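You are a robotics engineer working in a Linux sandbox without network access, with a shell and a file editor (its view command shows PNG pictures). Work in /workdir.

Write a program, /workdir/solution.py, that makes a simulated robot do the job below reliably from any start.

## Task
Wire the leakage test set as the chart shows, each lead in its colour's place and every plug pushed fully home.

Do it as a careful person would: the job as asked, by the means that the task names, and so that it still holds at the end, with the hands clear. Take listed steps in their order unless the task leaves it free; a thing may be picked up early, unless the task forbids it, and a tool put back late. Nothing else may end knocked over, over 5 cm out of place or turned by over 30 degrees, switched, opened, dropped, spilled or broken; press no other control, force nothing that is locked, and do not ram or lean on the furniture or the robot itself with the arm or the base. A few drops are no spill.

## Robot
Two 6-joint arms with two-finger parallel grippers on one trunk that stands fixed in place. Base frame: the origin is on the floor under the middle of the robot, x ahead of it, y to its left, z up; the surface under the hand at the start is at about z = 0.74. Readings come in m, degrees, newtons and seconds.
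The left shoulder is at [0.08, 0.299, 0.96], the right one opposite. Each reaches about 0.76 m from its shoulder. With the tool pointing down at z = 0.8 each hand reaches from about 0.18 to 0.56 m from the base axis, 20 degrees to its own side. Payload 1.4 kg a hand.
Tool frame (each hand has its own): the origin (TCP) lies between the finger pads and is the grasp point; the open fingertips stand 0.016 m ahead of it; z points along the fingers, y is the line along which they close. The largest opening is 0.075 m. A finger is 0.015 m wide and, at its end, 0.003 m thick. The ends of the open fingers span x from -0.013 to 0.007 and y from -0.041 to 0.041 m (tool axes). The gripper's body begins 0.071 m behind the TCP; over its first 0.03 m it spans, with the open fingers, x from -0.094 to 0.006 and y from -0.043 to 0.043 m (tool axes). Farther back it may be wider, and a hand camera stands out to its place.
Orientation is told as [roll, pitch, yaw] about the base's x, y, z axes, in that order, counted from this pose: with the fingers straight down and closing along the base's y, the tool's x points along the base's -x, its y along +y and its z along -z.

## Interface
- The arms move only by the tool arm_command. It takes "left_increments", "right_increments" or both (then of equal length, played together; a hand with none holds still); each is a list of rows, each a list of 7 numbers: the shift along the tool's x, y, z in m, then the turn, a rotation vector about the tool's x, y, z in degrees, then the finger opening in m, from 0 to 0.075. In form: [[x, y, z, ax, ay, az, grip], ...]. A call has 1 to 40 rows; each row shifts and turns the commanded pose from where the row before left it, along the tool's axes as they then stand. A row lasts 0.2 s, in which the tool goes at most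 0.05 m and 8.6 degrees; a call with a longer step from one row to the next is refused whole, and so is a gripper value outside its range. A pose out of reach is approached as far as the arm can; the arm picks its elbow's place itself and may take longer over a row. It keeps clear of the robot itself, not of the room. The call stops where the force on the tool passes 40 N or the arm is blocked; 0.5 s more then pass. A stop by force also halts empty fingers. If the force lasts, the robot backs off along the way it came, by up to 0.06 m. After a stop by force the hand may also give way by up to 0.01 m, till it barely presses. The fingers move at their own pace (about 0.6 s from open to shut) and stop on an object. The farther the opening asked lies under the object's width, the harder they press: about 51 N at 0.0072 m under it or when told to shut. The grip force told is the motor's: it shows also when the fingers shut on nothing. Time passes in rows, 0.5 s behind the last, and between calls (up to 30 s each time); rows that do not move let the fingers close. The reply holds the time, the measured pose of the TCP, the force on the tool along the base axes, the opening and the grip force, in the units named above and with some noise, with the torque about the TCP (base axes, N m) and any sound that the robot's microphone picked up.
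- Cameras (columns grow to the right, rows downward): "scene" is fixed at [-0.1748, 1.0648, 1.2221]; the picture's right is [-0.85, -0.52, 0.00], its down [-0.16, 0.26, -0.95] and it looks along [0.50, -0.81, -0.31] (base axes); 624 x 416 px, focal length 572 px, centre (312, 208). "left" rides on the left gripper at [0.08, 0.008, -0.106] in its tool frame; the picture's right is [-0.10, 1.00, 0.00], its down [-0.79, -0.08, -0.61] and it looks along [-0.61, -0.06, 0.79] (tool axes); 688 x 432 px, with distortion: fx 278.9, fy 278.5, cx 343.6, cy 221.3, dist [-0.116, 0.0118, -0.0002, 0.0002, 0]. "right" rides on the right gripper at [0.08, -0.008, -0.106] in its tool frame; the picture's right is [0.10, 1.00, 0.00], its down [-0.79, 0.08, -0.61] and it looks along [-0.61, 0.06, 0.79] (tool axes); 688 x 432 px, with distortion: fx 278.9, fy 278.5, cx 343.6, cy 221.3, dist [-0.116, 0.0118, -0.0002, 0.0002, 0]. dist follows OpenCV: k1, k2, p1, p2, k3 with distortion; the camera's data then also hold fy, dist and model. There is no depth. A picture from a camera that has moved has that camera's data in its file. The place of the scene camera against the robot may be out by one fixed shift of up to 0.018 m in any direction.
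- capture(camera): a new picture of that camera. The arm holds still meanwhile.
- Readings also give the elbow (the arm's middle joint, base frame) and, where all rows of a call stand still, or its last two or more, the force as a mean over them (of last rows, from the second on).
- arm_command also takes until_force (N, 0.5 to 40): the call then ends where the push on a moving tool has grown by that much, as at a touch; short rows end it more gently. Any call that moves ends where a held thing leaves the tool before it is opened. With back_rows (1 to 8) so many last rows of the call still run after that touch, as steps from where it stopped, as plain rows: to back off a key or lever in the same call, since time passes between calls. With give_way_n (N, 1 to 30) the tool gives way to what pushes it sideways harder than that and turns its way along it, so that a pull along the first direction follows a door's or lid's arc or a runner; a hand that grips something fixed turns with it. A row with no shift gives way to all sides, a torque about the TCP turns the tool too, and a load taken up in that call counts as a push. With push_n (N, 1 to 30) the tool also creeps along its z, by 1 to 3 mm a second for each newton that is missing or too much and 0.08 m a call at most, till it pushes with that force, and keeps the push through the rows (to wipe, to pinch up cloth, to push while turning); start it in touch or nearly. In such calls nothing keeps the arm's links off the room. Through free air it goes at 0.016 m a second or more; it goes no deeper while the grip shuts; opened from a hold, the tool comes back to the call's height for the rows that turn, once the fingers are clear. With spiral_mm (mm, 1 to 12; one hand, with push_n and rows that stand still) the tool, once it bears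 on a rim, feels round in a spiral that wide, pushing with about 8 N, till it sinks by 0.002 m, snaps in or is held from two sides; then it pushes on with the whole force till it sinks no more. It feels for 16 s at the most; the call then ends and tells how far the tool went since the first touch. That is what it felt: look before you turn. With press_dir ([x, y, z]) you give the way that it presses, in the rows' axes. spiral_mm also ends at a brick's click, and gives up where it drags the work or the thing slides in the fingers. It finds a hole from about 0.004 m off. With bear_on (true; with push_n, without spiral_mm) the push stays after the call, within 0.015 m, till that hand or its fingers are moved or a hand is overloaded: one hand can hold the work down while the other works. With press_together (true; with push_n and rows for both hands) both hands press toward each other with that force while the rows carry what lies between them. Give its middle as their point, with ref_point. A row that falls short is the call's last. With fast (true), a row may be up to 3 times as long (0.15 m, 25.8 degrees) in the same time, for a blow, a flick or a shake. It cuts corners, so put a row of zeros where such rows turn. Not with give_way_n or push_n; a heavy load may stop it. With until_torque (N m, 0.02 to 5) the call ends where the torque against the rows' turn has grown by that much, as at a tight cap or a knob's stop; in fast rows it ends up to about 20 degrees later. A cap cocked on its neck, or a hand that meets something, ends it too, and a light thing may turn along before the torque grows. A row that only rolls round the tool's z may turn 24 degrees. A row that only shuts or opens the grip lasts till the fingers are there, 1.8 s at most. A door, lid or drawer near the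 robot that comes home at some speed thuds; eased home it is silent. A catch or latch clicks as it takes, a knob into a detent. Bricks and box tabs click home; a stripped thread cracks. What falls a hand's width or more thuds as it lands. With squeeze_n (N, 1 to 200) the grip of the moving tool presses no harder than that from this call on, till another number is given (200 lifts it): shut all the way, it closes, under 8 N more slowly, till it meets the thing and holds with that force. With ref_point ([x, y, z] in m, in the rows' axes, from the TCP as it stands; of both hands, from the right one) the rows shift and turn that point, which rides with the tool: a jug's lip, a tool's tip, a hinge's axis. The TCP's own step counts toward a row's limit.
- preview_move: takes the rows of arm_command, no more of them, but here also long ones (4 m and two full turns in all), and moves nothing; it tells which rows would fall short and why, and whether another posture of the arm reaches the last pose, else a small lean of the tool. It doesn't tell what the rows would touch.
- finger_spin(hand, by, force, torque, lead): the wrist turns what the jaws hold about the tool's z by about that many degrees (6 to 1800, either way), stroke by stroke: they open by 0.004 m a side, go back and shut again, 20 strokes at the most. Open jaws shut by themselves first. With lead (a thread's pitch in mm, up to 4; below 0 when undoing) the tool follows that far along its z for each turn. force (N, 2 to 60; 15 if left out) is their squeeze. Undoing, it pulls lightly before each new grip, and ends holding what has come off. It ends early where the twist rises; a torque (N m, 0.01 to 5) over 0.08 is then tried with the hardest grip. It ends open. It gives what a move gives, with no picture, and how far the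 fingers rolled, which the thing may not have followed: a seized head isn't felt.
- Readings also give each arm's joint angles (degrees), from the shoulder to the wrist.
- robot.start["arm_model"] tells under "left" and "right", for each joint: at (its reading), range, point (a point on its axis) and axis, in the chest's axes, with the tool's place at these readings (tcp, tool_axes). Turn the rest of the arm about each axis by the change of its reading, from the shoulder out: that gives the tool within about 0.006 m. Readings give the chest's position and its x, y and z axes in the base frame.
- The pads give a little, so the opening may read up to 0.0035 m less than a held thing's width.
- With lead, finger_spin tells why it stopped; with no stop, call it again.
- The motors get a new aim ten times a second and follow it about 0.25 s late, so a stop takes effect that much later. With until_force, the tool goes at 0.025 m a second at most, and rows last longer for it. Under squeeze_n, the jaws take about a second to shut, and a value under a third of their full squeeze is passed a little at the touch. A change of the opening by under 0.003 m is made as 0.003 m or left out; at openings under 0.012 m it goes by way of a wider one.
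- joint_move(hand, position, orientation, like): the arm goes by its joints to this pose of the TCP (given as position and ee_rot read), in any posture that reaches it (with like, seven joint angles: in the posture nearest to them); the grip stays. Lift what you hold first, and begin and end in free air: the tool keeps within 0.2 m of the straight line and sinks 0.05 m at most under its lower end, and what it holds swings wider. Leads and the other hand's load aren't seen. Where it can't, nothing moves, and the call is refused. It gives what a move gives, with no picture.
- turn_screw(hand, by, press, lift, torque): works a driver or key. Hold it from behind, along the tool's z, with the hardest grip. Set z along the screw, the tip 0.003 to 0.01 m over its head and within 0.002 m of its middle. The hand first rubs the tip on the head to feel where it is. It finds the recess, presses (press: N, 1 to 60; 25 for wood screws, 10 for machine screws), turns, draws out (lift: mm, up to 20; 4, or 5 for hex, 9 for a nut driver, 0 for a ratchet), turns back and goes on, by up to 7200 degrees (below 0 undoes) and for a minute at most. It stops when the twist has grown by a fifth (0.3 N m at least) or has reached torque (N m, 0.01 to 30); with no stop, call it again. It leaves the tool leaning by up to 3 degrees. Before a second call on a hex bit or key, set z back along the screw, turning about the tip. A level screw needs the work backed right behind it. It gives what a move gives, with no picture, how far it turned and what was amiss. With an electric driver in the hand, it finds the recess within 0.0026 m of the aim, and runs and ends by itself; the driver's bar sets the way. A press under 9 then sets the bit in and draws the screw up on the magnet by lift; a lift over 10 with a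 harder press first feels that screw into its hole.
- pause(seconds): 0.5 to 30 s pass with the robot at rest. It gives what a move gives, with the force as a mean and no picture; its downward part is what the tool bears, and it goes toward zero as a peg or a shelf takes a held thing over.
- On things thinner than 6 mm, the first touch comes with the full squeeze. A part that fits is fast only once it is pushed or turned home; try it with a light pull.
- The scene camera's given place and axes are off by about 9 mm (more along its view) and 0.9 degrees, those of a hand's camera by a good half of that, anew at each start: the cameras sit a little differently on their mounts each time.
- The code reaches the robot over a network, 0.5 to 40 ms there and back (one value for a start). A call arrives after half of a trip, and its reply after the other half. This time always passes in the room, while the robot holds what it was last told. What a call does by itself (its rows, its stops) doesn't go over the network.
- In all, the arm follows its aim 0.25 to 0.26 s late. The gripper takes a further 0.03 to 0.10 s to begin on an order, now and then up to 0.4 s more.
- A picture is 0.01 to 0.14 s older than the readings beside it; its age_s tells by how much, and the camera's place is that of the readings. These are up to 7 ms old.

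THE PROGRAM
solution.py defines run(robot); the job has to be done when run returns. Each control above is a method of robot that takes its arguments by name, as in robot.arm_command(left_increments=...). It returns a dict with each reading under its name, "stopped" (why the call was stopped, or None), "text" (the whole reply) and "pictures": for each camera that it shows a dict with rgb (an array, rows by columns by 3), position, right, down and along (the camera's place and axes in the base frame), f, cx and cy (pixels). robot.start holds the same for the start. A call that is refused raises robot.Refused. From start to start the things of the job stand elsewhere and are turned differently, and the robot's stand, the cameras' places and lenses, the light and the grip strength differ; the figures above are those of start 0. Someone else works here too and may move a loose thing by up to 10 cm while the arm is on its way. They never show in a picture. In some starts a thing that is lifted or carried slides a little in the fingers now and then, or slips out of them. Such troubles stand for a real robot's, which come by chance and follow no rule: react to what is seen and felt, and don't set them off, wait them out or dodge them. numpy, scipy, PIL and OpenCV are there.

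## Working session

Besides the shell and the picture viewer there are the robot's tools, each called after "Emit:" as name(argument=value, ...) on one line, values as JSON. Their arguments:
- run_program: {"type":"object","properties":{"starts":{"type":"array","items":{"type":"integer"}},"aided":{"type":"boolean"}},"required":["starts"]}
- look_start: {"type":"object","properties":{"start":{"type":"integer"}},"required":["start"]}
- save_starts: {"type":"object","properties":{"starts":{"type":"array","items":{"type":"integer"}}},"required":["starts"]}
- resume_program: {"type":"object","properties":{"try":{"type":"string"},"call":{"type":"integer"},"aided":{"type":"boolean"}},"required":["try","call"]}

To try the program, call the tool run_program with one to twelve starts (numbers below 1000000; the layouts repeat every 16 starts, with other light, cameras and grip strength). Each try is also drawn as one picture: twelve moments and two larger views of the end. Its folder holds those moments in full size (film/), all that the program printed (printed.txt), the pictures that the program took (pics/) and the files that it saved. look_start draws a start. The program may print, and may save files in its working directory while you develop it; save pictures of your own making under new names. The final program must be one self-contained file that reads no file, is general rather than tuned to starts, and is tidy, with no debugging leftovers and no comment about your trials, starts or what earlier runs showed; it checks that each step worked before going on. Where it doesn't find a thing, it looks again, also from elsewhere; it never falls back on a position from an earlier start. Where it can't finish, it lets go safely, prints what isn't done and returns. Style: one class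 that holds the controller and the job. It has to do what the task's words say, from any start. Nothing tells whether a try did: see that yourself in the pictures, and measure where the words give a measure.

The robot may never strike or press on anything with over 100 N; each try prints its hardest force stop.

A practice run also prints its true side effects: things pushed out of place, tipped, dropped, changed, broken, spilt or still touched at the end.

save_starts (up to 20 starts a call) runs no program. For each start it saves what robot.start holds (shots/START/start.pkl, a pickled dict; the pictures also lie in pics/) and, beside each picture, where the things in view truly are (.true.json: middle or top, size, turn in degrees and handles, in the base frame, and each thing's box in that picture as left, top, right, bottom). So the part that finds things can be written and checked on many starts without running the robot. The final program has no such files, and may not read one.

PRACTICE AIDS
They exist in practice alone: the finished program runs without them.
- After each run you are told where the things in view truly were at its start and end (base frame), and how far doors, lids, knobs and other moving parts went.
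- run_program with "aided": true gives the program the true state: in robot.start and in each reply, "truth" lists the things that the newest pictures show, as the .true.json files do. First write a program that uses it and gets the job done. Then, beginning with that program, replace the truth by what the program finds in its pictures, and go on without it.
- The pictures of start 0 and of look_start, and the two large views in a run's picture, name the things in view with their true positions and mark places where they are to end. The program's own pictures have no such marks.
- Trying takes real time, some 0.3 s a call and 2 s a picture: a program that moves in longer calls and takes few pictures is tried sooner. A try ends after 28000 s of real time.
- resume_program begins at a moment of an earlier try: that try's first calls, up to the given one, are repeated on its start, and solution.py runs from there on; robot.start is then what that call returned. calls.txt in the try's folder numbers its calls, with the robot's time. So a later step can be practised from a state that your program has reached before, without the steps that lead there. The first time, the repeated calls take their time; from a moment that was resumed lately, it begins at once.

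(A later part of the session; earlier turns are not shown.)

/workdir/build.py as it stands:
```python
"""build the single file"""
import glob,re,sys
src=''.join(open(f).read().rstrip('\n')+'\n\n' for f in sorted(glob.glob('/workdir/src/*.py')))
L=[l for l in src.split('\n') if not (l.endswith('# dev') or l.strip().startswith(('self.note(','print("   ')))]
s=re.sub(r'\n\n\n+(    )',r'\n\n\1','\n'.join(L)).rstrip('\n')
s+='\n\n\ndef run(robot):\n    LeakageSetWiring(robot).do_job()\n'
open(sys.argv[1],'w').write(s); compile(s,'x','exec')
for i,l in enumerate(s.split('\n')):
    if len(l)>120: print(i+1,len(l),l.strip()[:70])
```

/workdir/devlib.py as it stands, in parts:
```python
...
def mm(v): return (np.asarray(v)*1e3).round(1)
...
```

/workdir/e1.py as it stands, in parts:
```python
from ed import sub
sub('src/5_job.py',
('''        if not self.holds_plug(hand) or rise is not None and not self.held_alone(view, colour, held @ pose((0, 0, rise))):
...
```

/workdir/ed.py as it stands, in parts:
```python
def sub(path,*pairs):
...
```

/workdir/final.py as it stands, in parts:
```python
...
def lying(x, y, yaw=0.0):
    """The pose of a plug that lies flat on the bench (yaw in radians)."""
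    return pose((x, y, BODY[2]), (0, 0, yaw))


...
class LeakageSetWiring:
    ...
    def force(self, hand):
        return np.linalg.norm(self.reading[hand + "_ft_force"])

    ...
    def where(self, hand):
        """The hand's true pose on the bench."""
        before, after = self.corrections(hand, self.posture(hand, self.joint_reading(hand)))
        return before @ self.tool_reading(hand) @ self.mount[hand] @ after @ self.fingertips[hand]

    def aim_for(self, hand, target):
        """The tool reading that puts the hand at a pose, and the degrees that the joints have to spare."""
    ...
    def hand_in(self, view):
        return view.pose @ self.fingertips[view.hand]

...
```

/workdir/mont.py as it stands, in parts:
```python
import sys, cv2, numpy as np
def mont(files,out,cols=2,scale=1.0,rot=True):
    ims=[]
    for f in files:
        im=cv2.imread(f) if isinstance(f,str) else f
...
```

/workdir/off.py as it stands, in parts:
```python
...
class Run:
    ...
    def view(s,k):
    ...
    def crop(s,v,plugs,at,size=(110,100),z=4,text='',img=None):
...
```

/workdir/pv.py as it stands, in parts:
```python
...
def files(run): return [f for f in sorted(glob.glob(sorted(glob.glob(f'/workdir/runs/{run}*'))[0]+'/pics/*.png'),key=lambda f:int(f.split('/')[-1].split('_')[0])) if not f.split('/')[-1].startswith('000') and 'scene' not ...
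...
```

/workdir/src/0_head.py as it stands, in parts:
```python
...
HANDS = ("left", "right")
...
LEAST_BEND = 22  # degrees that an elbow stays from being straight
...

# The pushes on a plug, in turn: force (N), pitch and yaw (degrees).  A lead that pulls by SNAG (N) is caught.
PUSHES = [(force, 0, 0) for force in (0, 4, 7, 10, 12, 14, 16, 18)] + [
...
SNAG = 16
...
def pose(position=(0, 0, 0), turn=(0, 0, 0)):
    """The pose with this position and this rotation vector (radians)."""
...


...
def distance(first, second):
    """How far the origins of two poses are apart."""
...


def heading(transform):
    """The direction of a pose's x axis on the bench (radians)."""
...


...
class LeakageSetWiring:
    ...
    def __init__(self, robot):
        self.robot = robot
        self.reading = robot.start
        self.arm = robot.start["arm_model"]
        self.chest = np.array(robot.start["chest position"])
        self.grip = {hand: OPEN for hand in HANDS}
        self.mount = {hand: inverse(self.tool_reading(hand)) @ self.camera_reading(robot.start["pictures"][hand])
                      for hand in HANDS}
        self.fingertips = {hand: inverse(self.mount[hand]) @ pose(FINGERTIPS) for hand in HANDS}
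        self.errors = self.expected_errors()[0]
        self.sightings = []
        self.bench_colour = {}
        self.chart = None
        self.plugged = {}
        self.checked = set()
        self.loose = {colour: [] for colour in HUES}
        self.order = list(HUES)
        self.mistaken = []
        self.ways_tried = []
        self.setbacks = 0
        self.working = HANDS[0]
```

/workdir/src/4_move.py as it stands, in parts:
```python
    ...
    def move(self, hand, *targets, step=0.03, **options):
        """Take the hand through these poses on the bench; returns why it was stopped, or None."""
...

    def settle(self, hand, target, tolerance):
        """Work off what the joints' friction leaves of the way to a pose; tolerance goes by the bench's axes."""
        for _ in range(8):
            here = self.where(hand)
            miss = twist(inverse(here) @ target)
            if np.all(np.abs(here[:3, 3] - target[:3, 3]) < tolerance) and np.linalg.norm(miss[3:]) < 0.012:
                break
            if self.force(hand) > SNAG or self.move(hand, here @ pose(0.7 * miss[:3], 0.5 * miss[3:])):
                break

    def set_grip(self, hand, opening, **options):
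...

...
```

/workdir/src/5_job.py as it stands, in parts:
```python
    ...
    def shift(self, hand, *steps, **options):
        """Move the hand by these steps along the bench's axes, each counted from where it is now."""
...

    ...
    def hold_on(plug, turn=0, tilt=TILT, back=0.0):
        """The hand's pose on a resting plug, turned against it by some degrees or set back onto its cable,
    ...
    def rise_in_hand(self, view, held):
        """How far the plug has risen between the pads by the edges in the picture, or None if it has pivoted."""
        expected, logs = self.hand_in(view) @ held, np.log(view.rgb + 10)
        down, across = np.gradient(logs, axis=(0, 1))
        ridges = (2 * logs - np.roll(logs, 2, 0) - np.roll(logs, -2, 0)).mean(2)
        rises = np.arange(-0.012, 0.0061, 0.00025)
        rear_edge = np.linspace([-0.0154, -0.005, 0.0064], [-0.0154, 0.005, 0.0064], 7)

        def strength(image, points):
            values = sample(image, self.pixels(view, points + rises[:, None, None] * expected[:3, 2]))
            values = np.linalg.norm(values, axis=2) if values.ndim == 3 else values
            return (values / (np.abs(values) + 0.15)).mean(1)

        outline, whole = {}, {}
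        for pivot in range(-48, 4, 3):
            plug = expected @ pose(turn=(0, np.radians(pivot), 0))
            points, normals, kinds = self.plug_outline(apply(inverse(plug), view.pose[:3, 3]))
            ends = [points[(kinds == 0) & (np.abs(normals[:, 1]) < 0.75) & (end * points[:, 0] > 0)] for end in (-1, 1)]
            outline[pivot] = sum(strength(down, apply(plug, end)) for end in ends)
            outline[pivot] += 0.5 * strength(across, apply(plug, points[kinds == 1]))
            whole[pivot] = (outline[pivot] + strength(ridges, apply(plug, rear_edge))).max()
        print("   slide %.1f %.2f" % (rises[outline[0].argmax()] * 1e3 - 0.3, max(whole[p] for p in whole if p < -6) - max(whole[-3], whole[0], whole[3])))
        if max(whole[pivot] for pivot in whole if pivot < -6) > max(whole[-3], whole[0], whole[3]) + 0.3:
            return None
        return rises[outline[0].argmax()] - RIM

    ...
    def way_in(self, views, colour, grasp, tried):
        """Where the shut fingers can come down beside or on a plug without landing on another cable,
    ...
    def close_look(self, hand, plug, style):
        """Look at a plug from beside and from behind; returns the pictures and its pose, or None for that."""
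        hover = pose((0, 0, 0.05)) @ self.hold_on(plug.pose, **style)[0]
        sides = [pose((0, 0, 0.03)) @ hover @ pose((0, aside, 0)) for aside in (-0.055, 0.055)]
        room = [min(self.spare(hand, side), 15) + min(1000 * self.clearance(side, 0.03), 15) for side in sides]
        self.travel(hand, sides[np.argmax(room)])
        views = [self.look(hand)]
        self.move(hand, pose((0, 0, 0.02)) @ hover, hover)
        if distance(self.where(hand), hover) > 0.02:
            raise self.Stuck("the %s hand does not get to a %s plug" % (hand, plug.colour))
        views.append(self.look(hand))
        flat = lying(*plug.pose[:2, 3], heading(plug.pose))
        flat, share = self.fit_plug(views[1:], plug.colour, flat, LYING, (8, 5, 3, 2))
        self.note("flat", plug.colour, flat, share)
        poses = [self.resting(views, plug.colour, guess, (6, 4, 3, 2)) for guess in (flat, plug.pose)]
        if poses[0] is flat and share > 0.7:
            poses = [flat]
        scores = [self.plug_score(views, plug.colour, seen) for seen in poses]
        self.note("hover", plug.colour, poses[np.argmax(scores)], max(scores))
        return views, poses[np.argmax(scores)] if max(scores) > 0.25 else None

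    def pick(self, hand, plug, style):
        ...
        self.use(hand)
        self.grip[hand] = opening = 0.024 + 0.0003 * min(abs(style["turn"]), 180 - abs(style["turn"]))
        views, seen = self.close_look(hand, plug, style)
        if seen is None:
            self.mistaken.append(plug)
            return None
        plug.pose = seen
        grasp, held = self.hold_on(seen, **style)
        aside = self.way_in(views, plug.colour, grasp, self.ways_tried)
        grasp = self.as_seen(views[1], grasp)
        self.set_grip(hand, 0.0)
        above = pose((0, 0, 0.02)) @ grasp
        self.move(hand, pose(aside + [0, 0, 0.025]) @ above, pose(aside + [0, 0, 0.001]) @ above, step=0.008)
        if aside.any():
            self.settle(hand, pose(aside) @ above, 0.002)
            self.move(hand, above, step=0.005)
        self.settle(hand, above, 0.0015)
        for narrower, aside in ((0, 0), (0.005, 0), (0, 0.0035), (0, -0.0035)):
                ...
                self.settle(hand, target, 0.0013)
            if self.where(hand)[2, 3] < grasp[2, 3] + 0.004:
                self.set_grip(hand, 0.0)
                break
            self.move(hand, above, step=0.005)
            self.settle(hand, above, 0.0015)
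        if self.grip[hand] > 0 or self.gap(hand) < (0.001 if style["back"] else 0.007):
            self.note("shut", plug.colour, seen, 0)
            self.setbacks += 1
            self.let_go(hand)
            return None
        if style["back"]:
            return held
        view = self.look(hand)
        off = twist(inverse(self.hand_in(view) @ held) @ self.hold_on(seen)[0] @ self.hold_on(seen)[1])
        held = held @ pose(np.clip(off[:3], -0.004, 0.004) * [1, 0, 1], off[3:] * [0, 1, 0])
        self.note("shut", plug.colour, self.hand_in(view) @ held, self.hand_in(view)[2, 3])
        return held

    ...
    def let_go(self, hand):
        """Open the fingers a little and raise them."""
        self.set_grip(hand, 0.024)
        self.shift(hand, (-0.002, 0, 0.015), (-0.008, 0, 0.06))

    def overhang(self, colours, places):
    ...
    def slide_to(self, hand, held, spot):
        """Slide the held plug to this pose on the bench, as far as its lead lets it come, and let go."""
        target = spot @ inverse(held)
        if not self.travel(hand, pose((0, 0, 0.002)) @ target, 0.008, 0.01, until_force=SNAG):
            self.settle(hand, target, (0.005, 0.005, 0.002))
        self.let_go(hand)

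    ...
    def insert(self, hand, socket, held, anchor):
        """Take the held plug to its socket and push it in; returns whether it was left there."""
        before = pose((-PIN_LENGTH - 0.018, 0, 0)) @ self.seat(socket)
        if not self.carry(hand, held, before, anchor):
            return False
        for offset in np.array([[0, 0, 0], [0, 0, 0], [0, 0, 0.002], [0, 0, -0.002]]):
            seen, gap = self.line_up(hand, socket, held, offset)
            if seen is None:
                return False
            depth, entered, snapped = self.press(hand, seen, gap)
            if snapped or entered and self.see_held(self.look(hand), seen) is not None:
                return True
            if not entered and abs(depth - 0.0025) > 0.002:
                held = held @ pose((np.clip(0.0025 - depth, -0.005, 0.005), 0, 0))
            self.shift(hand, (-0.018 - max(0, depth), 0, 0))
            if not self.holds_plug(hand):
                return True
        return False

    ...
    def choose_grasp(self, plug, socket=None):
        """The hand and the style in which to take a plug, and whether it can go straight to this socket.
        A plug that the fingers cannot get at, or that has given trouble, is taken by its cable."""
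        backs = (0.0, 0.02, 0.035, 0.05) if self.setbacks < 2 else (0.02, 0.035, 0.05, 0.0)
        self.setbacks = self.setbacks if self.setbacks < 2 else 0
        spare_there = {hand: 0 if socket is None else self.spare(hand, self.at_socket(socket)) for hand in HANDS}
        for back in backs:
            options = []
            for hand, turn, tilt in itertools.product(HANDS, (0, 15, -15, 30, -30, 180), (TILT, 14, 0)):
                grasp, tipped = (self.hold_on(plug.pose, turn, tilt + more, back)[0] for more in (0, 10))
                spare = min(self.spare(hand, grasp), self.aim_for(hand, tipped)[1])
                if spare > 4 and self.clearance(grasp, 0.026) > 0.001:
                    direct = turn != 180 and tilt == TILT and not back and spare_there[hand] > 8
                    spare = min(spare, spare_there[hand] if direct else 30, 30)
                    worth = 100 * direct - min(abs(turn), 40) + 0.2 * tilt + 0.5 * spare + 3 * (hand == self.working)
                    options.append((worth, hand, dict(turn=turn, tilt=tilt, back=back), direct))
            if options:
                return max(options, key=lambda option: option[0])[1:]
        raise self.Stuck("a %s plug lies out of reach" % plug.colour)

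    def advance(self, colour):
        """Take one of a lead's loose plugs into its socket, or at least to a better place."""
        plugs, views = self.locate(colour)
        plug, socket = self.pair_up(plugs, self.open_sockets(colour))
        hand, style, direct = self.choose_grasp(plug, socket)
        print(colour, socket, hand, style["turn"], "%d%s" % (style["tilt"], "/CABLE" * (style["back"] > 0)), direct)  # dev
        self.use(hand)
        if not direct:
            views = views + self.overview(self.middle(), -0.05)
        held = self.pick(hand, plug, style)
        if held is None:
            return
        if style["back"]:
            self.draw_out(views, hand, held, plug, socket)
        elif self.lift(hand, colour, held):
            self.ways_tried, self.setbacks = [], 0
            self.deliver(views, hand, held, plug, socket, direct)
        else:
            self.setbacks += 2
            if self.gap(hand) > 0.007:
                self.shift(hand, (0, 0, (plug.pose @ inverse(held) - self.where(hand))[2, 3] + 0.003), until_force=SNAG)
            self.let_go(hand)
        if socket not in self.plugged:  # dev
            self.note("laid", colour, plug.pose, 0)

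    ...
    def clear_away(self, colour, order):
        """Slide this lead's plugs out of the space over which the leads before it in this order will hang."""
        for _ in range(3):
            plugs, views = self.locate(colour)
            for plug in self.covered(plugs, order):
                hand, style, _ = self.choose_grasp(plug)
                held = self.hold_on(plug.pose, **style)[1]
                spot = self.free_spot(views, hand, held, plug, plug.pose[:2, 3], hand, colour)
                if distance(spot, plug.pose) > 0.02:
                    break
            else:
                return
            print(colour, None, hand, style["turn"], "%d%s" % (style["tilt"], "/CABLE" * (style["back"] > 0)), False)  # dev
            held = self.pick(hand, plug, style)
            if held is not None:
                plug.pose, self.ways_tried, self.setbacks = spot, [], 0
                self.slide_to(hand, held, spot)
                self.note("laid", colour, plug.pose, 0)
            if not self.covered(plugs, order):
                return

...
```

```bash
cd /workdir; export OMP_NUM_THREADS=1; python3 sm.py 021_start22;  python3 sm.py 021_start30; cat > t25.py <<'E'
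from off import *
r=Run('021_start22'); w=r.w; ims=[]
F=r.F
for k in (77,78,79,93,94,95,163,164):
    v=r.view(k); V=r.V[k]; c='red' if k<150 else 'blue'
    held=w.hold_on(lying(0,0))[1]; p=w.hand_in(v)@held
    ims.append(r.crop(v,[p],p[:3,3],(90,110),4,'p%d'%k))
mont(ims,'v/m.png',4,1)
E
python3 t25.py
```

```text
== 021_start22
blue None l t0/28 VIA n62 p27 h19 q1.00 laid[-119.3 210. 7. ]
green None l t0/28 VIA n82 p32 h18 q1.00 laid[-159.3 30. 7. ]
black 4 l t0/28 n102 p37 h4 q0.67 |1 1 -0 F16/7 d19.7
black 0 l t0/28 n156 p54 h45 q0.60 |1 1 -0 F18/8 d18.3
red 1 l t0/28 n199 p65 h13 q1.00 |1 1 -0 F16/7 d18.9
red 2 l t0/28 n236 p74 h-70 q1.00 HID0.09/0.14/0.83 SL1.0/0.38 laid[-68.5 -30. 7. ]
red 2 l t0/28 n266 p83 h-34 q0.98 tilt83 SL-2.8/0.38 STOP279(nged by as much as was asked) laid[-118.5 -50. 7. ]
red 2 l t0/28 n289 p90 h-56 q1.00 SL-2.3/0.17 SL-3.0/0.32 laid[-68.5 -30. 7. ]
red 2 l t0/28 n319 p99 h-36 q0.99 tilt85 SL-1.8/0.19 |-1 1 -0 F16/7 d16.5
green 7 r t0/28 n361 p111 h16 q1.00 |0 0 -1 F18/8 d19.8
green 6 r t0/28 n398 p120 h26 q0.97 |-1 -1 -0 F16/7 d18.1
yellow 3 r t0/28 VIA n447 p133 h11 q1.00 laid[-128.7 -10. 7. ]
yellow 3 l t0/28 n471 p139 h28 q1.00 |-1 1 1 F18/8 d17.6
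yellow 8 r t0/28 n509 p148 h-52 q1.00 |0 1 0 F18/9 d18.1
blue 5 l t0/28 n555 p159 h17 q1.00 SL0.5/0.26 |-1 1 1 F18/8 d19.3
blue 9 l t0/28 VIA n613 p172 h51 q1.00 ERR[-2.0, -1.1, 3.0] tilt85 SHORT623 laid[-118.7 -200. 7. ]
blue 9 r t0/28 n640 p178 h-59 q0.97 tilt84 |-0 0 -0 F18/8 d17.8 OUT4:0.56/-1.8
['black', 'red', 'green', 'yellow', 'blue']
real 2059 113 250
faulty []
== 021_start30
blue None l t0/28 VIA n62 p27 h1 q1.00 laid[-118.9 210. 7. ]
green None l t0/28 VIA n81 p32 h8 q1.00 laid[-118.9 10. 7. ]
black 0 l t0/28 n99 p37 h-0 q0.86 |1 1 -1 F18/10 d19.5
black 4 l t0/28 n135 p46 h-66 q0.85 |-0 1 0 F18/10 d20.3
red 1 l t0/28 n180 p57 h14 q1.00 |1 0 -1 F18/10 d19.5
red 2 l t0/28 n218 p66 h-38 q0.74 SL2.2/-0.46 SL2.2/-0.63 SL2.5/-0.51 |-1 1 1 F18/10 d18.5
yellow None l t0/28 VIA n269 p77 h-83 q1.00 laid[-176.8 -30. 7. ]
yellow None l t0/28 VIA n297 p82 h-67 q0.76 laid[-206.8 -140. 7. ]
green 7 r t0/28 n317 p87 h2 q1.00 |0 0 -0 F18/8 d19.7
green 6 r t0/28 n363 p97 h18 q1.00 |0 -0 -0 F18/8 d18.4
yellow 3 l t0/28 n407 p108 h-26 q0.71 |-1 1 1 F18/8 d18.1
yellow 8 l t0/28 VIA n449 p119 h-97 q0.88 tilt74 SHORT461 SHORT462 SHORT463 SHORT464 laid[-117.3 -170. 7. ] SHORT471
yellow 8 r t0/28 n480 p125 h-62 q1.00 tilt84 |-0 0 -0 F18/10 d18.2
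blue 5 l t0/28 n520 p134 h4 q1.00 SL4.0/0.94 laid[-178.2 20. 7. ]
blue 5 l t0/28 n543 p141 h-48 q0.79 tilt108 |0 0 0 F18/10 d20.7
blue 9 l t0/28 VIA n593 p152 h44 q0.91 SL-3.0/-1.09 laid[-147.8 -190. 7. ] SHORT611
blue 9 r t0/28 n620 p158 h-79 q1.00 tilt87 |3 0 -0 F18/12 d19.8 OUT4:0.68/-0.9
['black', 'red', 'green', 'yellow', 'blue']
real 2175 113 253
faulty []
```

View /workdir/v/m.png

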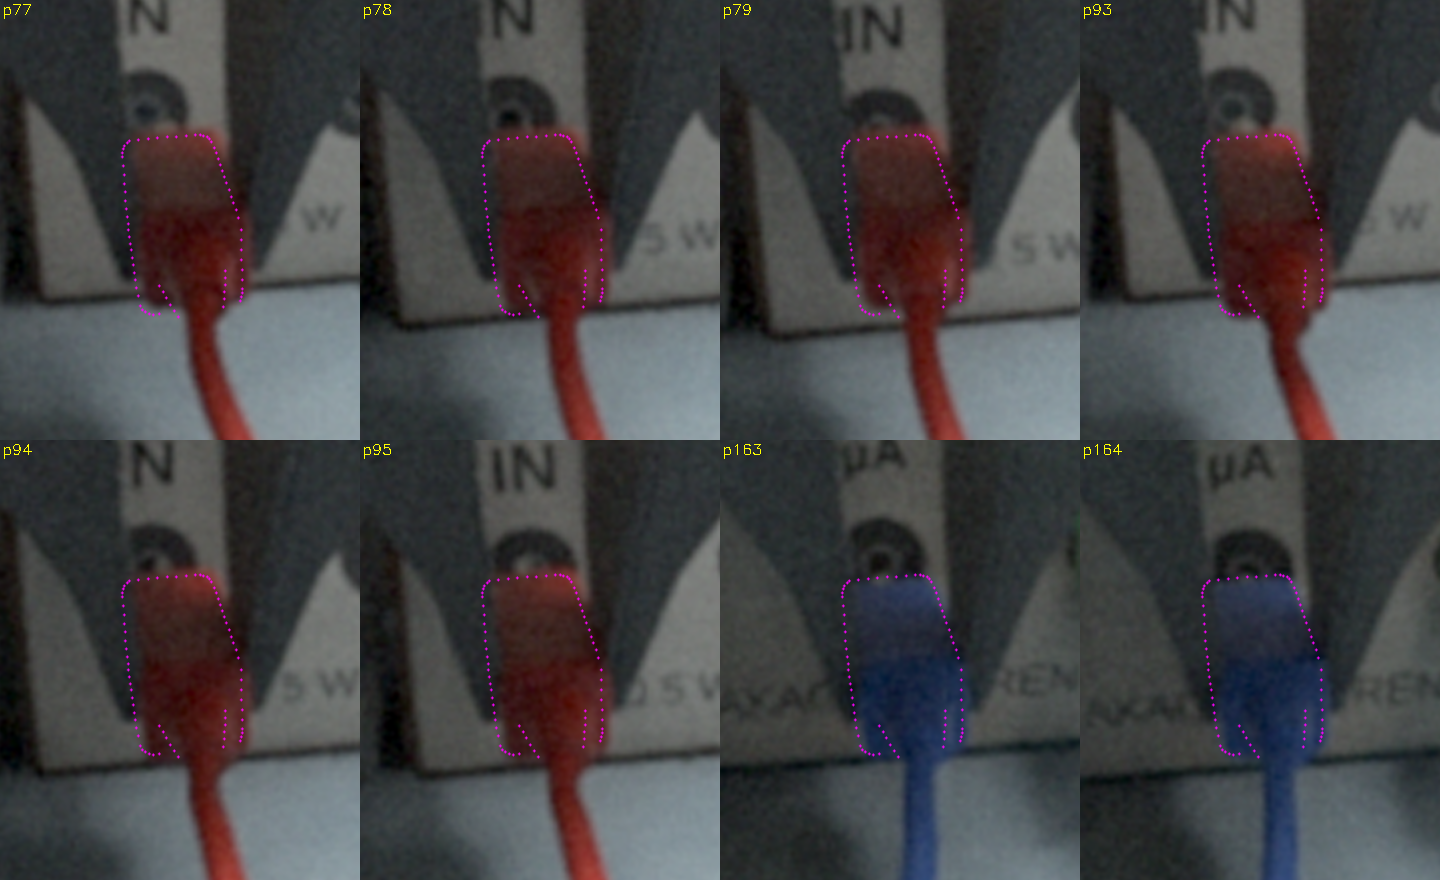

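```bash
cd /workdir; cp -r src src_021; cat > e2.py <<'E'
from ed import sub
sub('src/0_head.py',
 ("        self.ways_tried = []\n        self.setbacks = 0\n        self.working = HANDS[0]\n",
  "        self.ways_tried, self.hands_failed, self.setbacks = [], [], 0\n        self.working = HANDS[0]\n"))
sub('src/4_move.py',
 ("def settle(self, hand, target, tolerance):","def settle(self, hand, target, tolerance, force=SNAG):"),
 ("if self.force(hand) > SNAG or self.move(","if self.force(hand) > force or self.move("))
sub('src/5_job.py',
 ("max(whole[-3], whole[0], whole[3]) + 0.3:","max(whole[-3], whole[0], whole[3]) + 0.5:"),
 ("""        if distance(self.where(hand), hover) > 0.02:
            raise""","""        if distance(self.where(hand), hover) > 0.02:
            self.hands_failed.append(hand)
            raise"""),
 ("""        aside = self.way_in(views, plug.colour, grasp, self.ways_tried)
""","""        if self.spare(hand, grasp) < -LEAST_BEND / 2:
            self.hands_failed += [hand] * 2
            return None
        aside = self.way_in(views, plug.colour, grasp, self.ways_tried)
"""),
 ("""            self.setbacks += 1
            self.let_go(hand)
""","""            self.setbacks += 1
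            self.hands_failed.append(hand)
            self.let_go(hand)
"""),
 ("""        \"\"\"Open the fingers a little and raise them.\"\"\"
        self.set_grip(hand, 0.024)
        self.shift(hand, (-0.002, 0, 0.015), (-0.008, 0, 0.06))
""","""        \"\"\"Open the fingers a little and raise them, opening wider once they are above the cables.\"\"\"
        self.set_grip(hand, 0.024)
        self.shift(hand, (-0.002, 0, 0.015))
        self.grip[hand] = 0.05
        self.shift(hand, (-0.002, 0, 0.01), (-0.006, 0, 0.045))
"""),
 ("self.settle(hand, target, (0.005, 0.005, 0.002))","self.settle(hand, target, (0.008, 0.008, 0.004), force=5)"),
 ("for offset in np.array([[0, 0, 0], [0, 0, 0], [0, 0, 0.002], [0, 0, -0.002]]):","for offset in np.array(AIMS) / 1000:"),
 ("""                grasp, tipped = (self.hold_on(plug.pose, turn, tilt + more, back)[0] for more in (0, 10))
                spare = min(self.spare(hand, grasp), self.aim_for(hand, tipped)[1])
""","""                grasp, *tipped = (self.hold_on(plug.pose, turn, tilt + more, back)[0] for more in (0, -6, 10))
                spare = min(self.spare(hand, grasp), *(self.aim_for(hand, other)[1] for other in tipped))
"""),
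 ("""                    worth = 100 * direct - min(abs(turn), 40) + 0.2 * tilt + 0.5 * spare + 3 * (hand == self.working)
""","""                    worth = 100 * direct - min(abs(turn), 40) + 0.2 * tilt + 0.5 * spare
                    worth += 3 * (hand == self.working) - 30 * self.hands_failed.count(hand) ** 2
"""),
 ("""            self.ways_tried, self.setbacks = [], 0
            self.deliver""","""            self.ways_tried, self.hands_failed, self.setbacks = [], [], 0
            self.deliver"""),
 ("""                plug.pose, self.ways_tried, self.setbacks = spot, [], 0
""","""                self.ways_tried, self.hands_failed, self.setbacks = [], [], 0
                plug.pose = spot
"""))
sub('src/0_head.py',
 ("# The pushes on a plug,","# Where the pin is aimed, in turn, as long as it misses its hole (mm from the hole's middle).\nAIMS = ((0, 0, 0), (0, 0, 0), (0, 0, 2), (0, 0, -2), (0, -1.5, 0), (0, 1.5, 0))\n\n# The pushes on a plug,"))
E
python3 e2.py && python3 chk.py; cat > t26.py <<'E'
from t22 import *
r=Run('021_start35'); w=r.w; w.plugged={}; w.hands_failed=[]; w.setbacks=0
import time
old={}; exec(''.join(open(f).read() for f in sorted(glob.glob('src_021/*.py'))),old)
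O=old['LeakageSetWiring'].__new__(old['LeakageSetWiring']); O.__dict__.update(w.__dict__)
rng=np.random.default_rng(0)
for i in range(60):
    p=SimpleNamespace(pose=lying(rng.uniform(-.2,-.06),rng.uniform(-.24,.26),rng.uniform(-1.6,1.6)),colour='blue'); s=int(rng.integers(10)); res=[]
    for W in (O,w):
        try: h,st,d=W.choose_grasp(p,s); res.append((h,*st.values(),bool(d)))
        except Exception as e: res.append(str(e))
    if res[0]!=res[1]: print(mm(p.pose[:2,3]),round(np.degrees(heading(p.pose))),s,res)
E
export OMP_NUM_THREADS=1; python3 t26.py
```

```text
missing attrs ['note'] unused methods ['do_job']
unused globals ['LeakageSetWiring']
long lines 3 total 1553
```

```bash
cd /workdir; python3 build.py final.py; python3 chk.py final.py; cp final.py solution.py; nproc; free -g
```

```text
missing attrs [] unused methods ['do_job']
unused globals ['run']
long lines 0 total 1535
2
               total        used        free      shared  buff/cache   available
Mem:               3           0           3           0           0           3
Swap:              0           0           0
```

Emit:
run_program(starts=[115,110,100,101,102,103])

```text
start 115: the program ran to its end; ended at 1126 s after 664 calls; force stops 0; side effects: none; picture: runs/023_start115/film.png
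truly, at the start (base frame, m): blue test lead middle [0.308, 0.147, 0.743]; blue banana plug middle [0.421, 0.189, 0.747], turned -81.0 degrees; blue banana plug middle [0.427, 0.144, 0.747], turned -83.0 degrees; black test lead middle [0.304, 0.079, 0.744]; black banana plug middle [0.422, 0.1, 0.747], turned -89.0 degrees; black banana plug middle [0.422, 0.053, 0.747], turned -95.0 degrees; green test lead middle [0.362, -0.049, 0.743]; green banana plug middle [0.472, 0.0, 0.747], turned -77.0 degrees; green banana plug middle [0.482, -0.045, 0.747], turned -77.0 degrees; red test lead middle [0.325, -0.145, 0.743]; red banana plug middle [0.432, -0.09, 0.747], turned -74.0 degrees; red banana plug middle [0.444, -0.134, 0.747], turned -74.0 degrees; yellow test lead middle [0.319, -0.206, 0.744]; yellow banana plug middle [0.44, -0.211, 0.747], turned -102.0 degrees; yellow banana plug middle [0.427, -0.256, 0.747], turned -103.0 degrees; green pointer knob middle [0.36, -0.31, 0.749], turned -75.0 degrees
truly, at the end (base frame, m): blue test lead middle [0.474, -0.147, 0.771]; blue banana plug middle [0.532, -0.052, 0.78], turned -90.0 degrees; blue banana plug middle [0.533, -0.228, 0.78], turned -84.0 degrees; black test lead middle [0.424, 0.087, 0.759]; black banana plug middle [0.532, 0.183, 0.78], turned -90.0 degrees; black banana plug middle [0.532, -0.012, 0.78], turned -90.0 degrees; green test lead middle [0.421, -0.114, 0.763]; green banana plug middle [0.532, -0.092, 0.78], turned -71.0 degrees; green banana plug middle [0.532, -0.148, 0.78], turned -90.0 degrees; red test lead middle [0.416, 0.112, 0.76]; red banana plug middle [0.532, 0.143, 0.78], turned -90.0 degrees; red banana plug middle [0.532, 0.083, 0.78], turned -90.0 degrees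; yellow test lead middle [0.431, -0.07, 0.758]; yellow banana plug middle [0.532, 0.043, 0.78], turned -90.0 degrees; yellow banana plug middle [0.532, -0.188, 0.78], turned -90.0 degrees; yellow switch deck middle [0.357, -0.369, 0.767], turned -110.0 degrees

start 110: the program ran to its end; ended at 1106 s after 659 calls; force stops 0; side effects: none; picture: runs/023_start110/film.png
truly, at the start (base frame, m): blue test lead middle [0.367, 0.197, 0.743]; blue banana plug middle [0.484, 0.222, 0.747], turned -89.0 degrees; blue banana plug middle [0.485, 0.176, 0.747], turned -89.0 degrees; black test lead middle [0.281, 0.073, 0.743]; black banana plug middle [0.399, 0.095, 0.747], turned -91.0 degrees; black banana plug middle [0.398, 0.049, 0.747], turned -91.0 degrees; green test lead middle [0.357, -0.043, 0.743]; green banana plug middle [0.47, -0.003, 0.747], turned -82.0 degrees; green banana plug middle [0.477, -0.049, 0.747], turned -82.0 degrees; red test lead middle [0.286, -0.131, 0.743]; red banana plug middle [0.397, -0.081, 0.747], turned -76.0 degrees; red banana plug middle [0.403, -0.126, 0.747], turned -78.0 degrees; yellow test lead middle [0.319, -0.2, 0.744]; yellow banana plug middle [0.439, -0.2, 0.747], turned -101.0 degrees; yellow banana plug middle [0.43, -0.245, 0.747], turned -102.0 degrees; green pointer knob middle [0.36, -0.31, 0.749], turned -75.0 degrees
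truly, at the end (base frame, m): blue test lead middle [0.442, -0.141, 0.766]; blue banana plug middle [0.532, -0.228, 0.78], turned -90.0 degrees; blue banana plug middle [0.532, -0.052, 0.78], turned -90.0 degrees; black test lead middle [0.426, 0.087, 0.754]; black banana plug middle [0.532, 0.183, 0.78], turned -90.0 degrees; black banana plug middle [0.532, -0.012, 0.78], turned -90.0 degrees; green test lead middle [0.433, -0.108, 0.755]; green banana plug middle [0.532, -0.092, 0.78], turned -3.0 degrees; green banana plug middle [0.532, -0.148, 0.78], turned -90.0 degrees; red test lead middle [0.43, 0.08, 0.759]; red banana plug middle [0.532, 0.143, 0.78], turned -90.0 degrees; red banana plug middle [0.532, 0.083, 0.78], turned -91.0 degrees; yellow test lead middle [0.447, -0.052, 0.761]; yellow banana plug middle [0.532, 0.043, 0.78], turned -90.0 degrees; yellow banana plug middle [0.532, -0.188, 0.78], turned -90.0 degrees; yellow switch deck middle [0.357, -0.369, 0.767], turned -110.0 degrees

start 100: the program ran to its end; ended at 1335 s after 929 calls; force stops 0; side effects: none; picture: runs/023_start100/film.png
truly, at the start (base frame, m): blue test lead middle [0.33, 0.189, 0.743]; blue banana plug middle [0.418, 0.27, 0.747], turned -58.0 degrees; blue banana plug middle [0.442, 0.23, 0.747], turned -58.0 degrees; black test lead middle [0.285, 0.097, 0.744]; black banana plug middle [0.391, 0.147, 0.747], turned -71.0 degrees; black banana plug middle [0.406, 0.106, 0.747], turned -84.0 degrees; green test lead middle [0.297, 0.074, 0.744]; green banana plug middle [0.42, 0.049, 0.747], turned -112.0 degrees; green banana plug middle [0.39, 0.009, 0.747], turned -108.0 degrees; red test lead middle [0.327, -0.027, 0.743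]; red banana plug middle [0.445, -0.043, 0.747], turned -109.0 degrees; red banana plug middle [0.431, -0.087, 0.747], turned -109.0 degrees; yellow test lead middle [0.307, -0.122, 0.743]; yellow banana plug middle [0.421, -0.16, 0.747], turned -119.0 degrees; yellow banana plug middle [0.399, -0.2, 0.747], turned -119.0 degrees; green pointer knob middle [0.31, -0.26, 0.749], turned -75.0 degrees
truly, at the end (base frame, m): blue test lead middle [0.393, -0.09, 0.769]; blue banana plug middle [0.482, -0.178, 0.78], turned -90.0 degrees; blue banana plug middle [0.482, -0.002, 0.78], turned -90.0 degrees; black test lead middle [0.375, 0.136, 0.757]; black banana plug middle [0.482, 0.233, 0.78], turned -90.0 degrees; black banana plug middle [0.482, 0.038, 0.78], turned -90.0 degrees; green test lead middle [0.369, -0.059, 0.756]; green banana plug middle [0.482, -0.042, 0.78], turned -90.0 degrees; green banana plug middle [0.482, -0.098, 0.78], turned -90.0 degrees; red test lead middle [0.367, 0.159, 0.759]; red banana plug middle [0.482, 0.193, 0.78], turned -90.0 degrees; red banana plug middle [0.482, 0.133, 0.78], turned -90.0 degrees; yellow test lead middle [0.38, -0.021, 0.761]; yellow banana plug middle [0.482, 0.093, 0.78], turned -90.0 degrees; yellow banana plug middle [0.482, -0.138, 0.78], turned -90.0 degrees; dial panel middle [0.33, -0.488, 0.768], turned -90.0 degrees

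start 101: the program ran to its end; ended at 829 s after 490 calls; force stops 0; side effects: none; picture: runs/023_start101/film.png
truly, at the start (base frame, m): blue test lead middle [0.271, 0.394, 0.742]; blue banana plug middle [0.388, 0.364, 0.747], turned -115.0 degrees; blue banana plug middle [0.368, 0.323, 0.747], turned -115.0 degrees; black test lead middle [0.33, 0.315, 0.748]; black banana plug middle [0.437, 0.265, 0.747], turned -123.0 degrees; black banana plug middle [0.412, 0.227, 0.747], turned -123.0 degrees; green test lead middle [0.262, 0.169, 0.743]; green banana plug middle [0.382, 0.156, 0.747], turned -107.0 degrees; green banana plug middle [0.368, 0.112, 0.747], turned -107.0 degrees; red test lead middle [0.308, 0.063, 0.743]; red banana plug middle [0.426, 0.041, 0.747], turned -111.0 degrees; red banana plug middle [0.409, -0.002, 0.747], turned -111.0 degrees; yellow test lead middle [0.291, -0.095, 0.743]; yellow banana plug middle [0.408, -0.07, 0.747], turned -89.0 degrees; yellow banana plug middle [0.409, -0.116, 0.747], turned -89.0 degrees; dial panel middle [0.33, -0.388, 0.768], turned -90.0 degrees
truly, at the end (base frame, m): blue test lead middle [0.392, 0.012, 0.77]; blue banana plug middle [0.482, -0.078, 0.78], turned -90.0 degrees; blue banana plug middle [0.482, 0.098, 0.78], turned -90.0 degrees; black test lead middle [0.374, 0.236, 0.759]; black banana plug middle [0.482, 0.333, 0.78], turned -90.0 degrees; black banana plug middle [0.482, 0.138, 0.78], turned -90.0 degrees; green test lead middle [0.367, 0.025, 0.758]; green banana plug middle [0.482, 0.058, 0.78], turned -90.0 degrees; green banana plug middle [0.482, 0.002, 0.78], turned -90.0 degrees; red test lead middle [0.367, 0.256, 0.76];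 red banana plug middle [0.482, 0.293, 0.78], turned -90.0 degrees; red banana plug middle [0.482, 0.233, 0.78], turned -90.0 degrees; yellow test lead middle [0.379, 0.079, 0.763]; yellow banana plug middle [0.482, 0.193, 0.78], turned -90.0 degrees; yellow banana plug middle [0.482, -0.038, 0.78], turned -90.0 degrees; dial panel middle [0.33, -0.388, 0.768], turned -90.0 degrees

start 102: the program ran to its end; ended at 1058 s after 654 calls; force stops 0; side effects: none; picture: runs/023_start102/film.png
truly, at the start (base frame, m): blue test lead middle [0.349, 0.205, 0.744]; blue banana plug middle [0.451, 0.27, 0.747], turned -66.0 degrees; blue banana plug middle [0.468, 0.227, 0.747], turned -71.0 degrees; black test lead middle [0.375, 0.146, 0.743]; black banana plug middle [0.491, 0.178, 0.747], turned -83.0 degrees; black banana plug middle [0.493, 0.132, 0.747], turned -86.0 degrees; green test lead middle [0.313, 0.013, 0.743]; green banana plug middle [0.417, 0.072, 0.747], turned -72.0 degrees; green banana plug middle [0.432, 0.028, 0.747], turned -72.0 degrees; red test lead middle [0.307, -0.102, 0.743]; red banana plug middle [0.417, -0.054, 0.747], turned -77.0 degrees; red banana plug middle [0.427, -0.099, 0.747], turned -77.0 degrees; yellow test lead middle [0.369, -0.203, 0.743]; yellow banana plug middle [0.481, -0.158, 0.747], turned -78.0 degrees; yellow banana plug middle [0.49, -0.203, 0.747], turned -79.0 degrees; dial panel middle [0.38, -0.488, 0.768], turned -90.0 degrees
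truly, at the end (base frame, m): blue test lead middle [0.443, -0.093, 0.769]; blue banana plug middle [0.532, -0.178, 0.78], turned -90.0 degrees; blue banana plug middle [0.532, -0.002, 0.78], turned -90.0 degrees; black test lead middle [0.425, 0.135, 0.758]; black banana plug middle [0.532, 0.233, 0.78], turned -90.0 degrees; black banana plug middle [0.532, 0.038, 0.78], turned -90.0 degrees; green test lead middle [0.422, -0.065, 0.758]; green banana plug middle [0.532, -0.042, 0.78], turned -87.0 degrees; green banana plug middle [0.532, -0.098, 0.78], turned -90.0 degrees; red test lead middle [0.417, 0.167, 0.76]; red banana plug middle [0.532, 0.193, 0.78], turned -90.0 degrees; red banana plug middle [0.532, 0.133, 0.78], turned -90.0 degrees; yellow test lead middle [0.431, -0.02, 0.759]; yellow banana plug middle [0.532, 0.093, 0.78], turned -90.0 degrees; yellow banana plug middle [0.532, -0.138, 0.78], turned -90.0 degrees; dial panel middle [0.38, -0.488, 0.768], turned -90.0 degrees

start 103: the program ran to its end; ended at 1370 s after 842 calls; force stops 0; side effects: none; picture: runs/023_start103/film.png
truly, at the start (base frame, m): blue test lead middle [0.238, 0.28, 0.744]; blue banana plug middle [0.339, 0.351, 0.747], turned -68.0 degrees; blue banana plug middle [0.35, 0.308, 0.747], turned -62.0 degrees; black test lead middle [0.242, 0.255, 0.746]; black banana plug middle [0.364, 0.254, 0.747], turned -101.0 degrees; black banana plug middle [0.352, 0.21, 0.747], turned -101.0 degrees; green test lead middle [0.26, 0.119, 0.744]; green banana plug middle [0.376, 0.151, 0.747], turned -86.0 degrees; green banana plug middle [0.379, 0.105, 0.747], turned -86.0 degrees; red test lead middle [0.267, 0.06, 0.743]; red banana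 plug middle [0.387, 0.063, 0.747], turned -100.0 degrees; red banana plug middle [0.379, 0.017, 0.747], turned -100.0 degrees; yellow test lead middle [0.305, -0.07, 0.743]; yellow banana plug middle [0.422, -0.043, 0.747], turned -88.0 degrees; yellow banana plug middle [0.423, -0.089, 0.747], turned -88.0 degrees; dial panel middle [0.33, -0.388, 0.768], turned -90.0 degrees
truly, at the end (base frame, m): blue test lead middle [0.392, 0.037, 0.789]; blue banana plug middle [0.482, -0.078, 0.78], turned -81.0 degrees; blue banana plug middle [0.482, 0.098, 0.78], turned 90.0 degrees; black test lead middle [0.387, 0.182, 0.793]; black banana plug middle [0.482, 0.333, 0.78], turned -89.0 degrees; black banana plug middle [0.361, 0.07, 0.761], turned -115.0 degrees; green test lead middle [0.367, 0.021, 0.759]; green banana plug middle [0.482, 0.058, 0.78], turned -90.0 degrees; green banana plug middle [0.482, 0.002, 0.78], turned -90.0 degrees; red test lead middle [0.366, 0.26, 0.783]; red banana plug middle [0.482, 0.293, 0.78], turned -90.0 degrees; red banana plug middle [0.482, 0.233, 0.78], turned -90.0 degrees; yellow test lead middle [0.383, 0.079, 0.767]; yellow banana plug middle [0.482, 0.193, 0.78], turned -89.0 degrees; yellow banana plug middle [0.482, -0.038, 0.78], turned -90.0 degrees; dial panel middle [0.33, -0.388, 0.768], turned -90.0 degrees
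A step did not work: a black plug lies out of reach
A step did not work: a black plug lies out of reach
A step did not work: a black plug lies out of reach
Not done: no black plug was seen fully home in socket 5 from the left.
```

View /workdir/runs/023_start103/film.png

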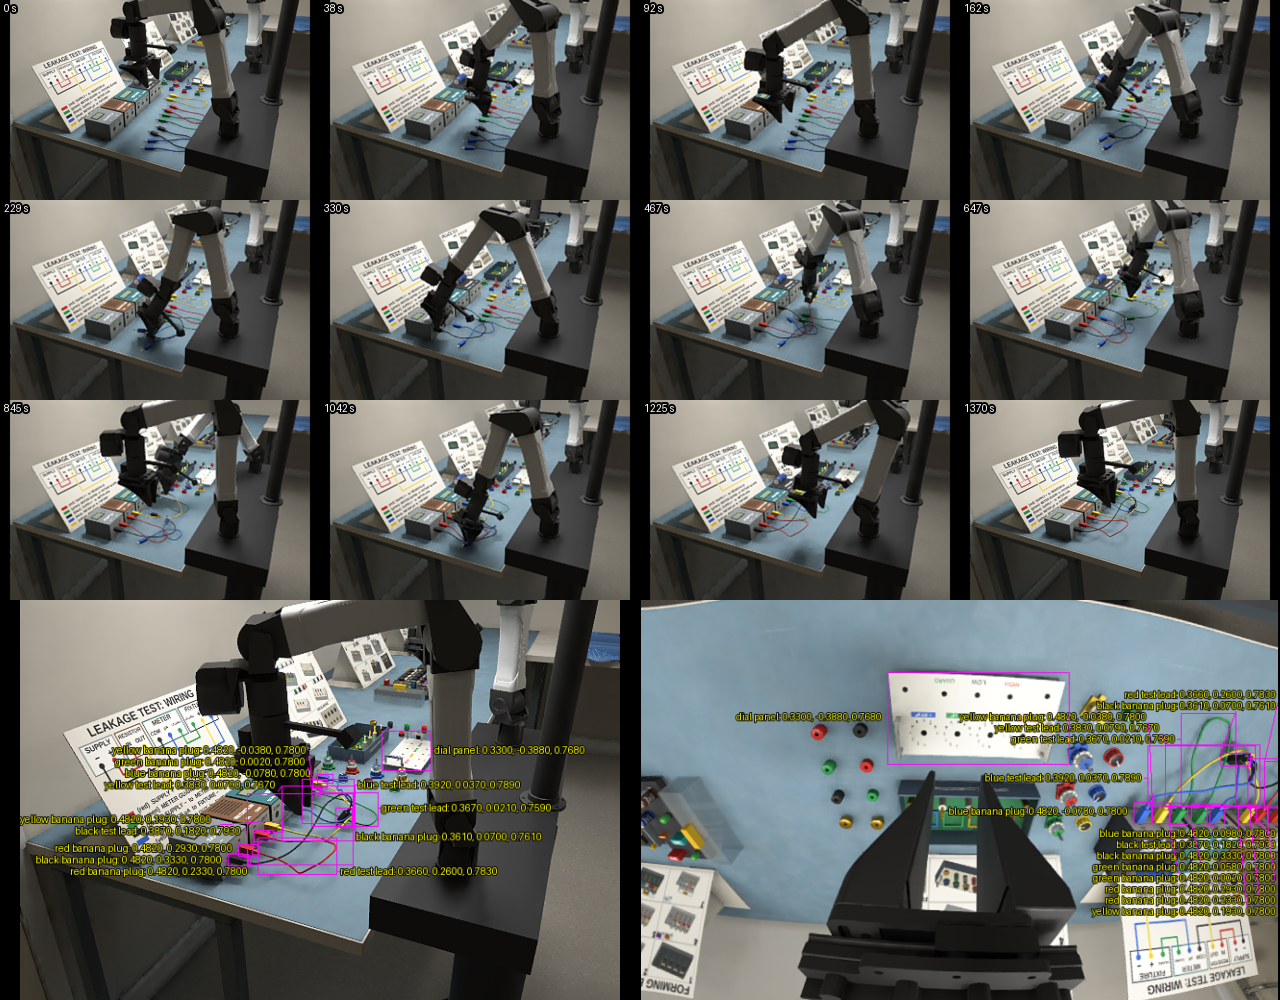

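```bash
cd /workdir; ls runs/023_start103/pics | wc -l; ls runs/023_start103/pics | grep png | tr '\n' ' ' | sed 's/.png//g; s/_left/l/g; s/_right/r/g'
```

```text
492
000l 000r 000_scene 005r 007r 009r 012r 014r 016r 019r 024l 027l 029l 031l 034l 036l 039l 041l 043l 046l 048l 051l 053l 056l 058l 061l 063l 065l 068l 071l 073l 081l 088l 091l 094l 096l 099l 101l 108l 110l 113l 122l 125l 143l 145l 147l 150l 152l 172l 174l 177l 187l 195l 197l 199l 202l 204l 206l 215l 217l 220l 222l 224l 238l 240l 242l 244l 246l 249l 251l 260l 267l 269l 271l 273l 276l 278l 286l 288l 291l 293l 309l 311l 313l 315l 317l 324l 327l 329l 332l 346l 348l 350l 352l 354l 357l 359l 366l 368l 371l 376l 390l 392l 394l 397l 399l 410l 412l 418l 420l 423l 425l 427l 429l 445l 447l 450l 452l 460l 462l 464l 468l 484l 486l 488l 490l 492l 494l 496l 504l 512r 514r 517l 519l 528l 530l 532l 534l 549l 552r 554r 556r 558r 566r 568r 571r 575r 588r 591l 593l 595l 597l 614l 616l 622l 624l 626l 628l 630l 632l 647l 649l 651l 653l 661l 663l 665l 675l 679l 693l 695l 697l 699l 701l 718l 720l 722l 730r 732r 736l 738l 746l 748l 750l 760l 774l 776l 778l 780l 782l 784l 786l 788l 790l 792l 794l 796l 798l 800l 802l 804l 806l 808l 810l 812l 814l 817l 819l 821l 823l 825l 827l 829l 831l 833l 835l 837l 839l 841l 843l 845l 847l 849l 851l 853l 855l 858l 860l 862l 864l 866l 868l 870l 872l 874l 876l 878l 880l 882l 884l 887r 889r 891r 895l 897l 899l 
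```

```bash
cd /workdir; cat > pn.py <<'E'
"""python3 pn.py RUN COLS SCALE n...  -> montage of pictures by file number"""
import sys,glob,cv2,numpy as np
from mont import mont
from pv import files
F={int(f.split('/')[-1].split('_')[0]):f for f in files(sys.argv[1])}; ims=[]
for k in sys.argv[4:]:
    im=cv2.imread(F[int(k)])[::-1,::-1]
    im=np.ascontiguousarray((255*(im/255.)**.8).astype(np.uint8)); cv2.putText(im,k,(3,22),0,.7,(0,255,255),2); ims.append(im)
mont(ims,'v/m.png',int(sys.argv[2]),float(sys.argv[3]))
E
python3 pn.py 023_start103 4 0.7 56 96 147 222 595 614 626 628 649 661 675 693 697 701 718 722
```

```text
(no output)
```

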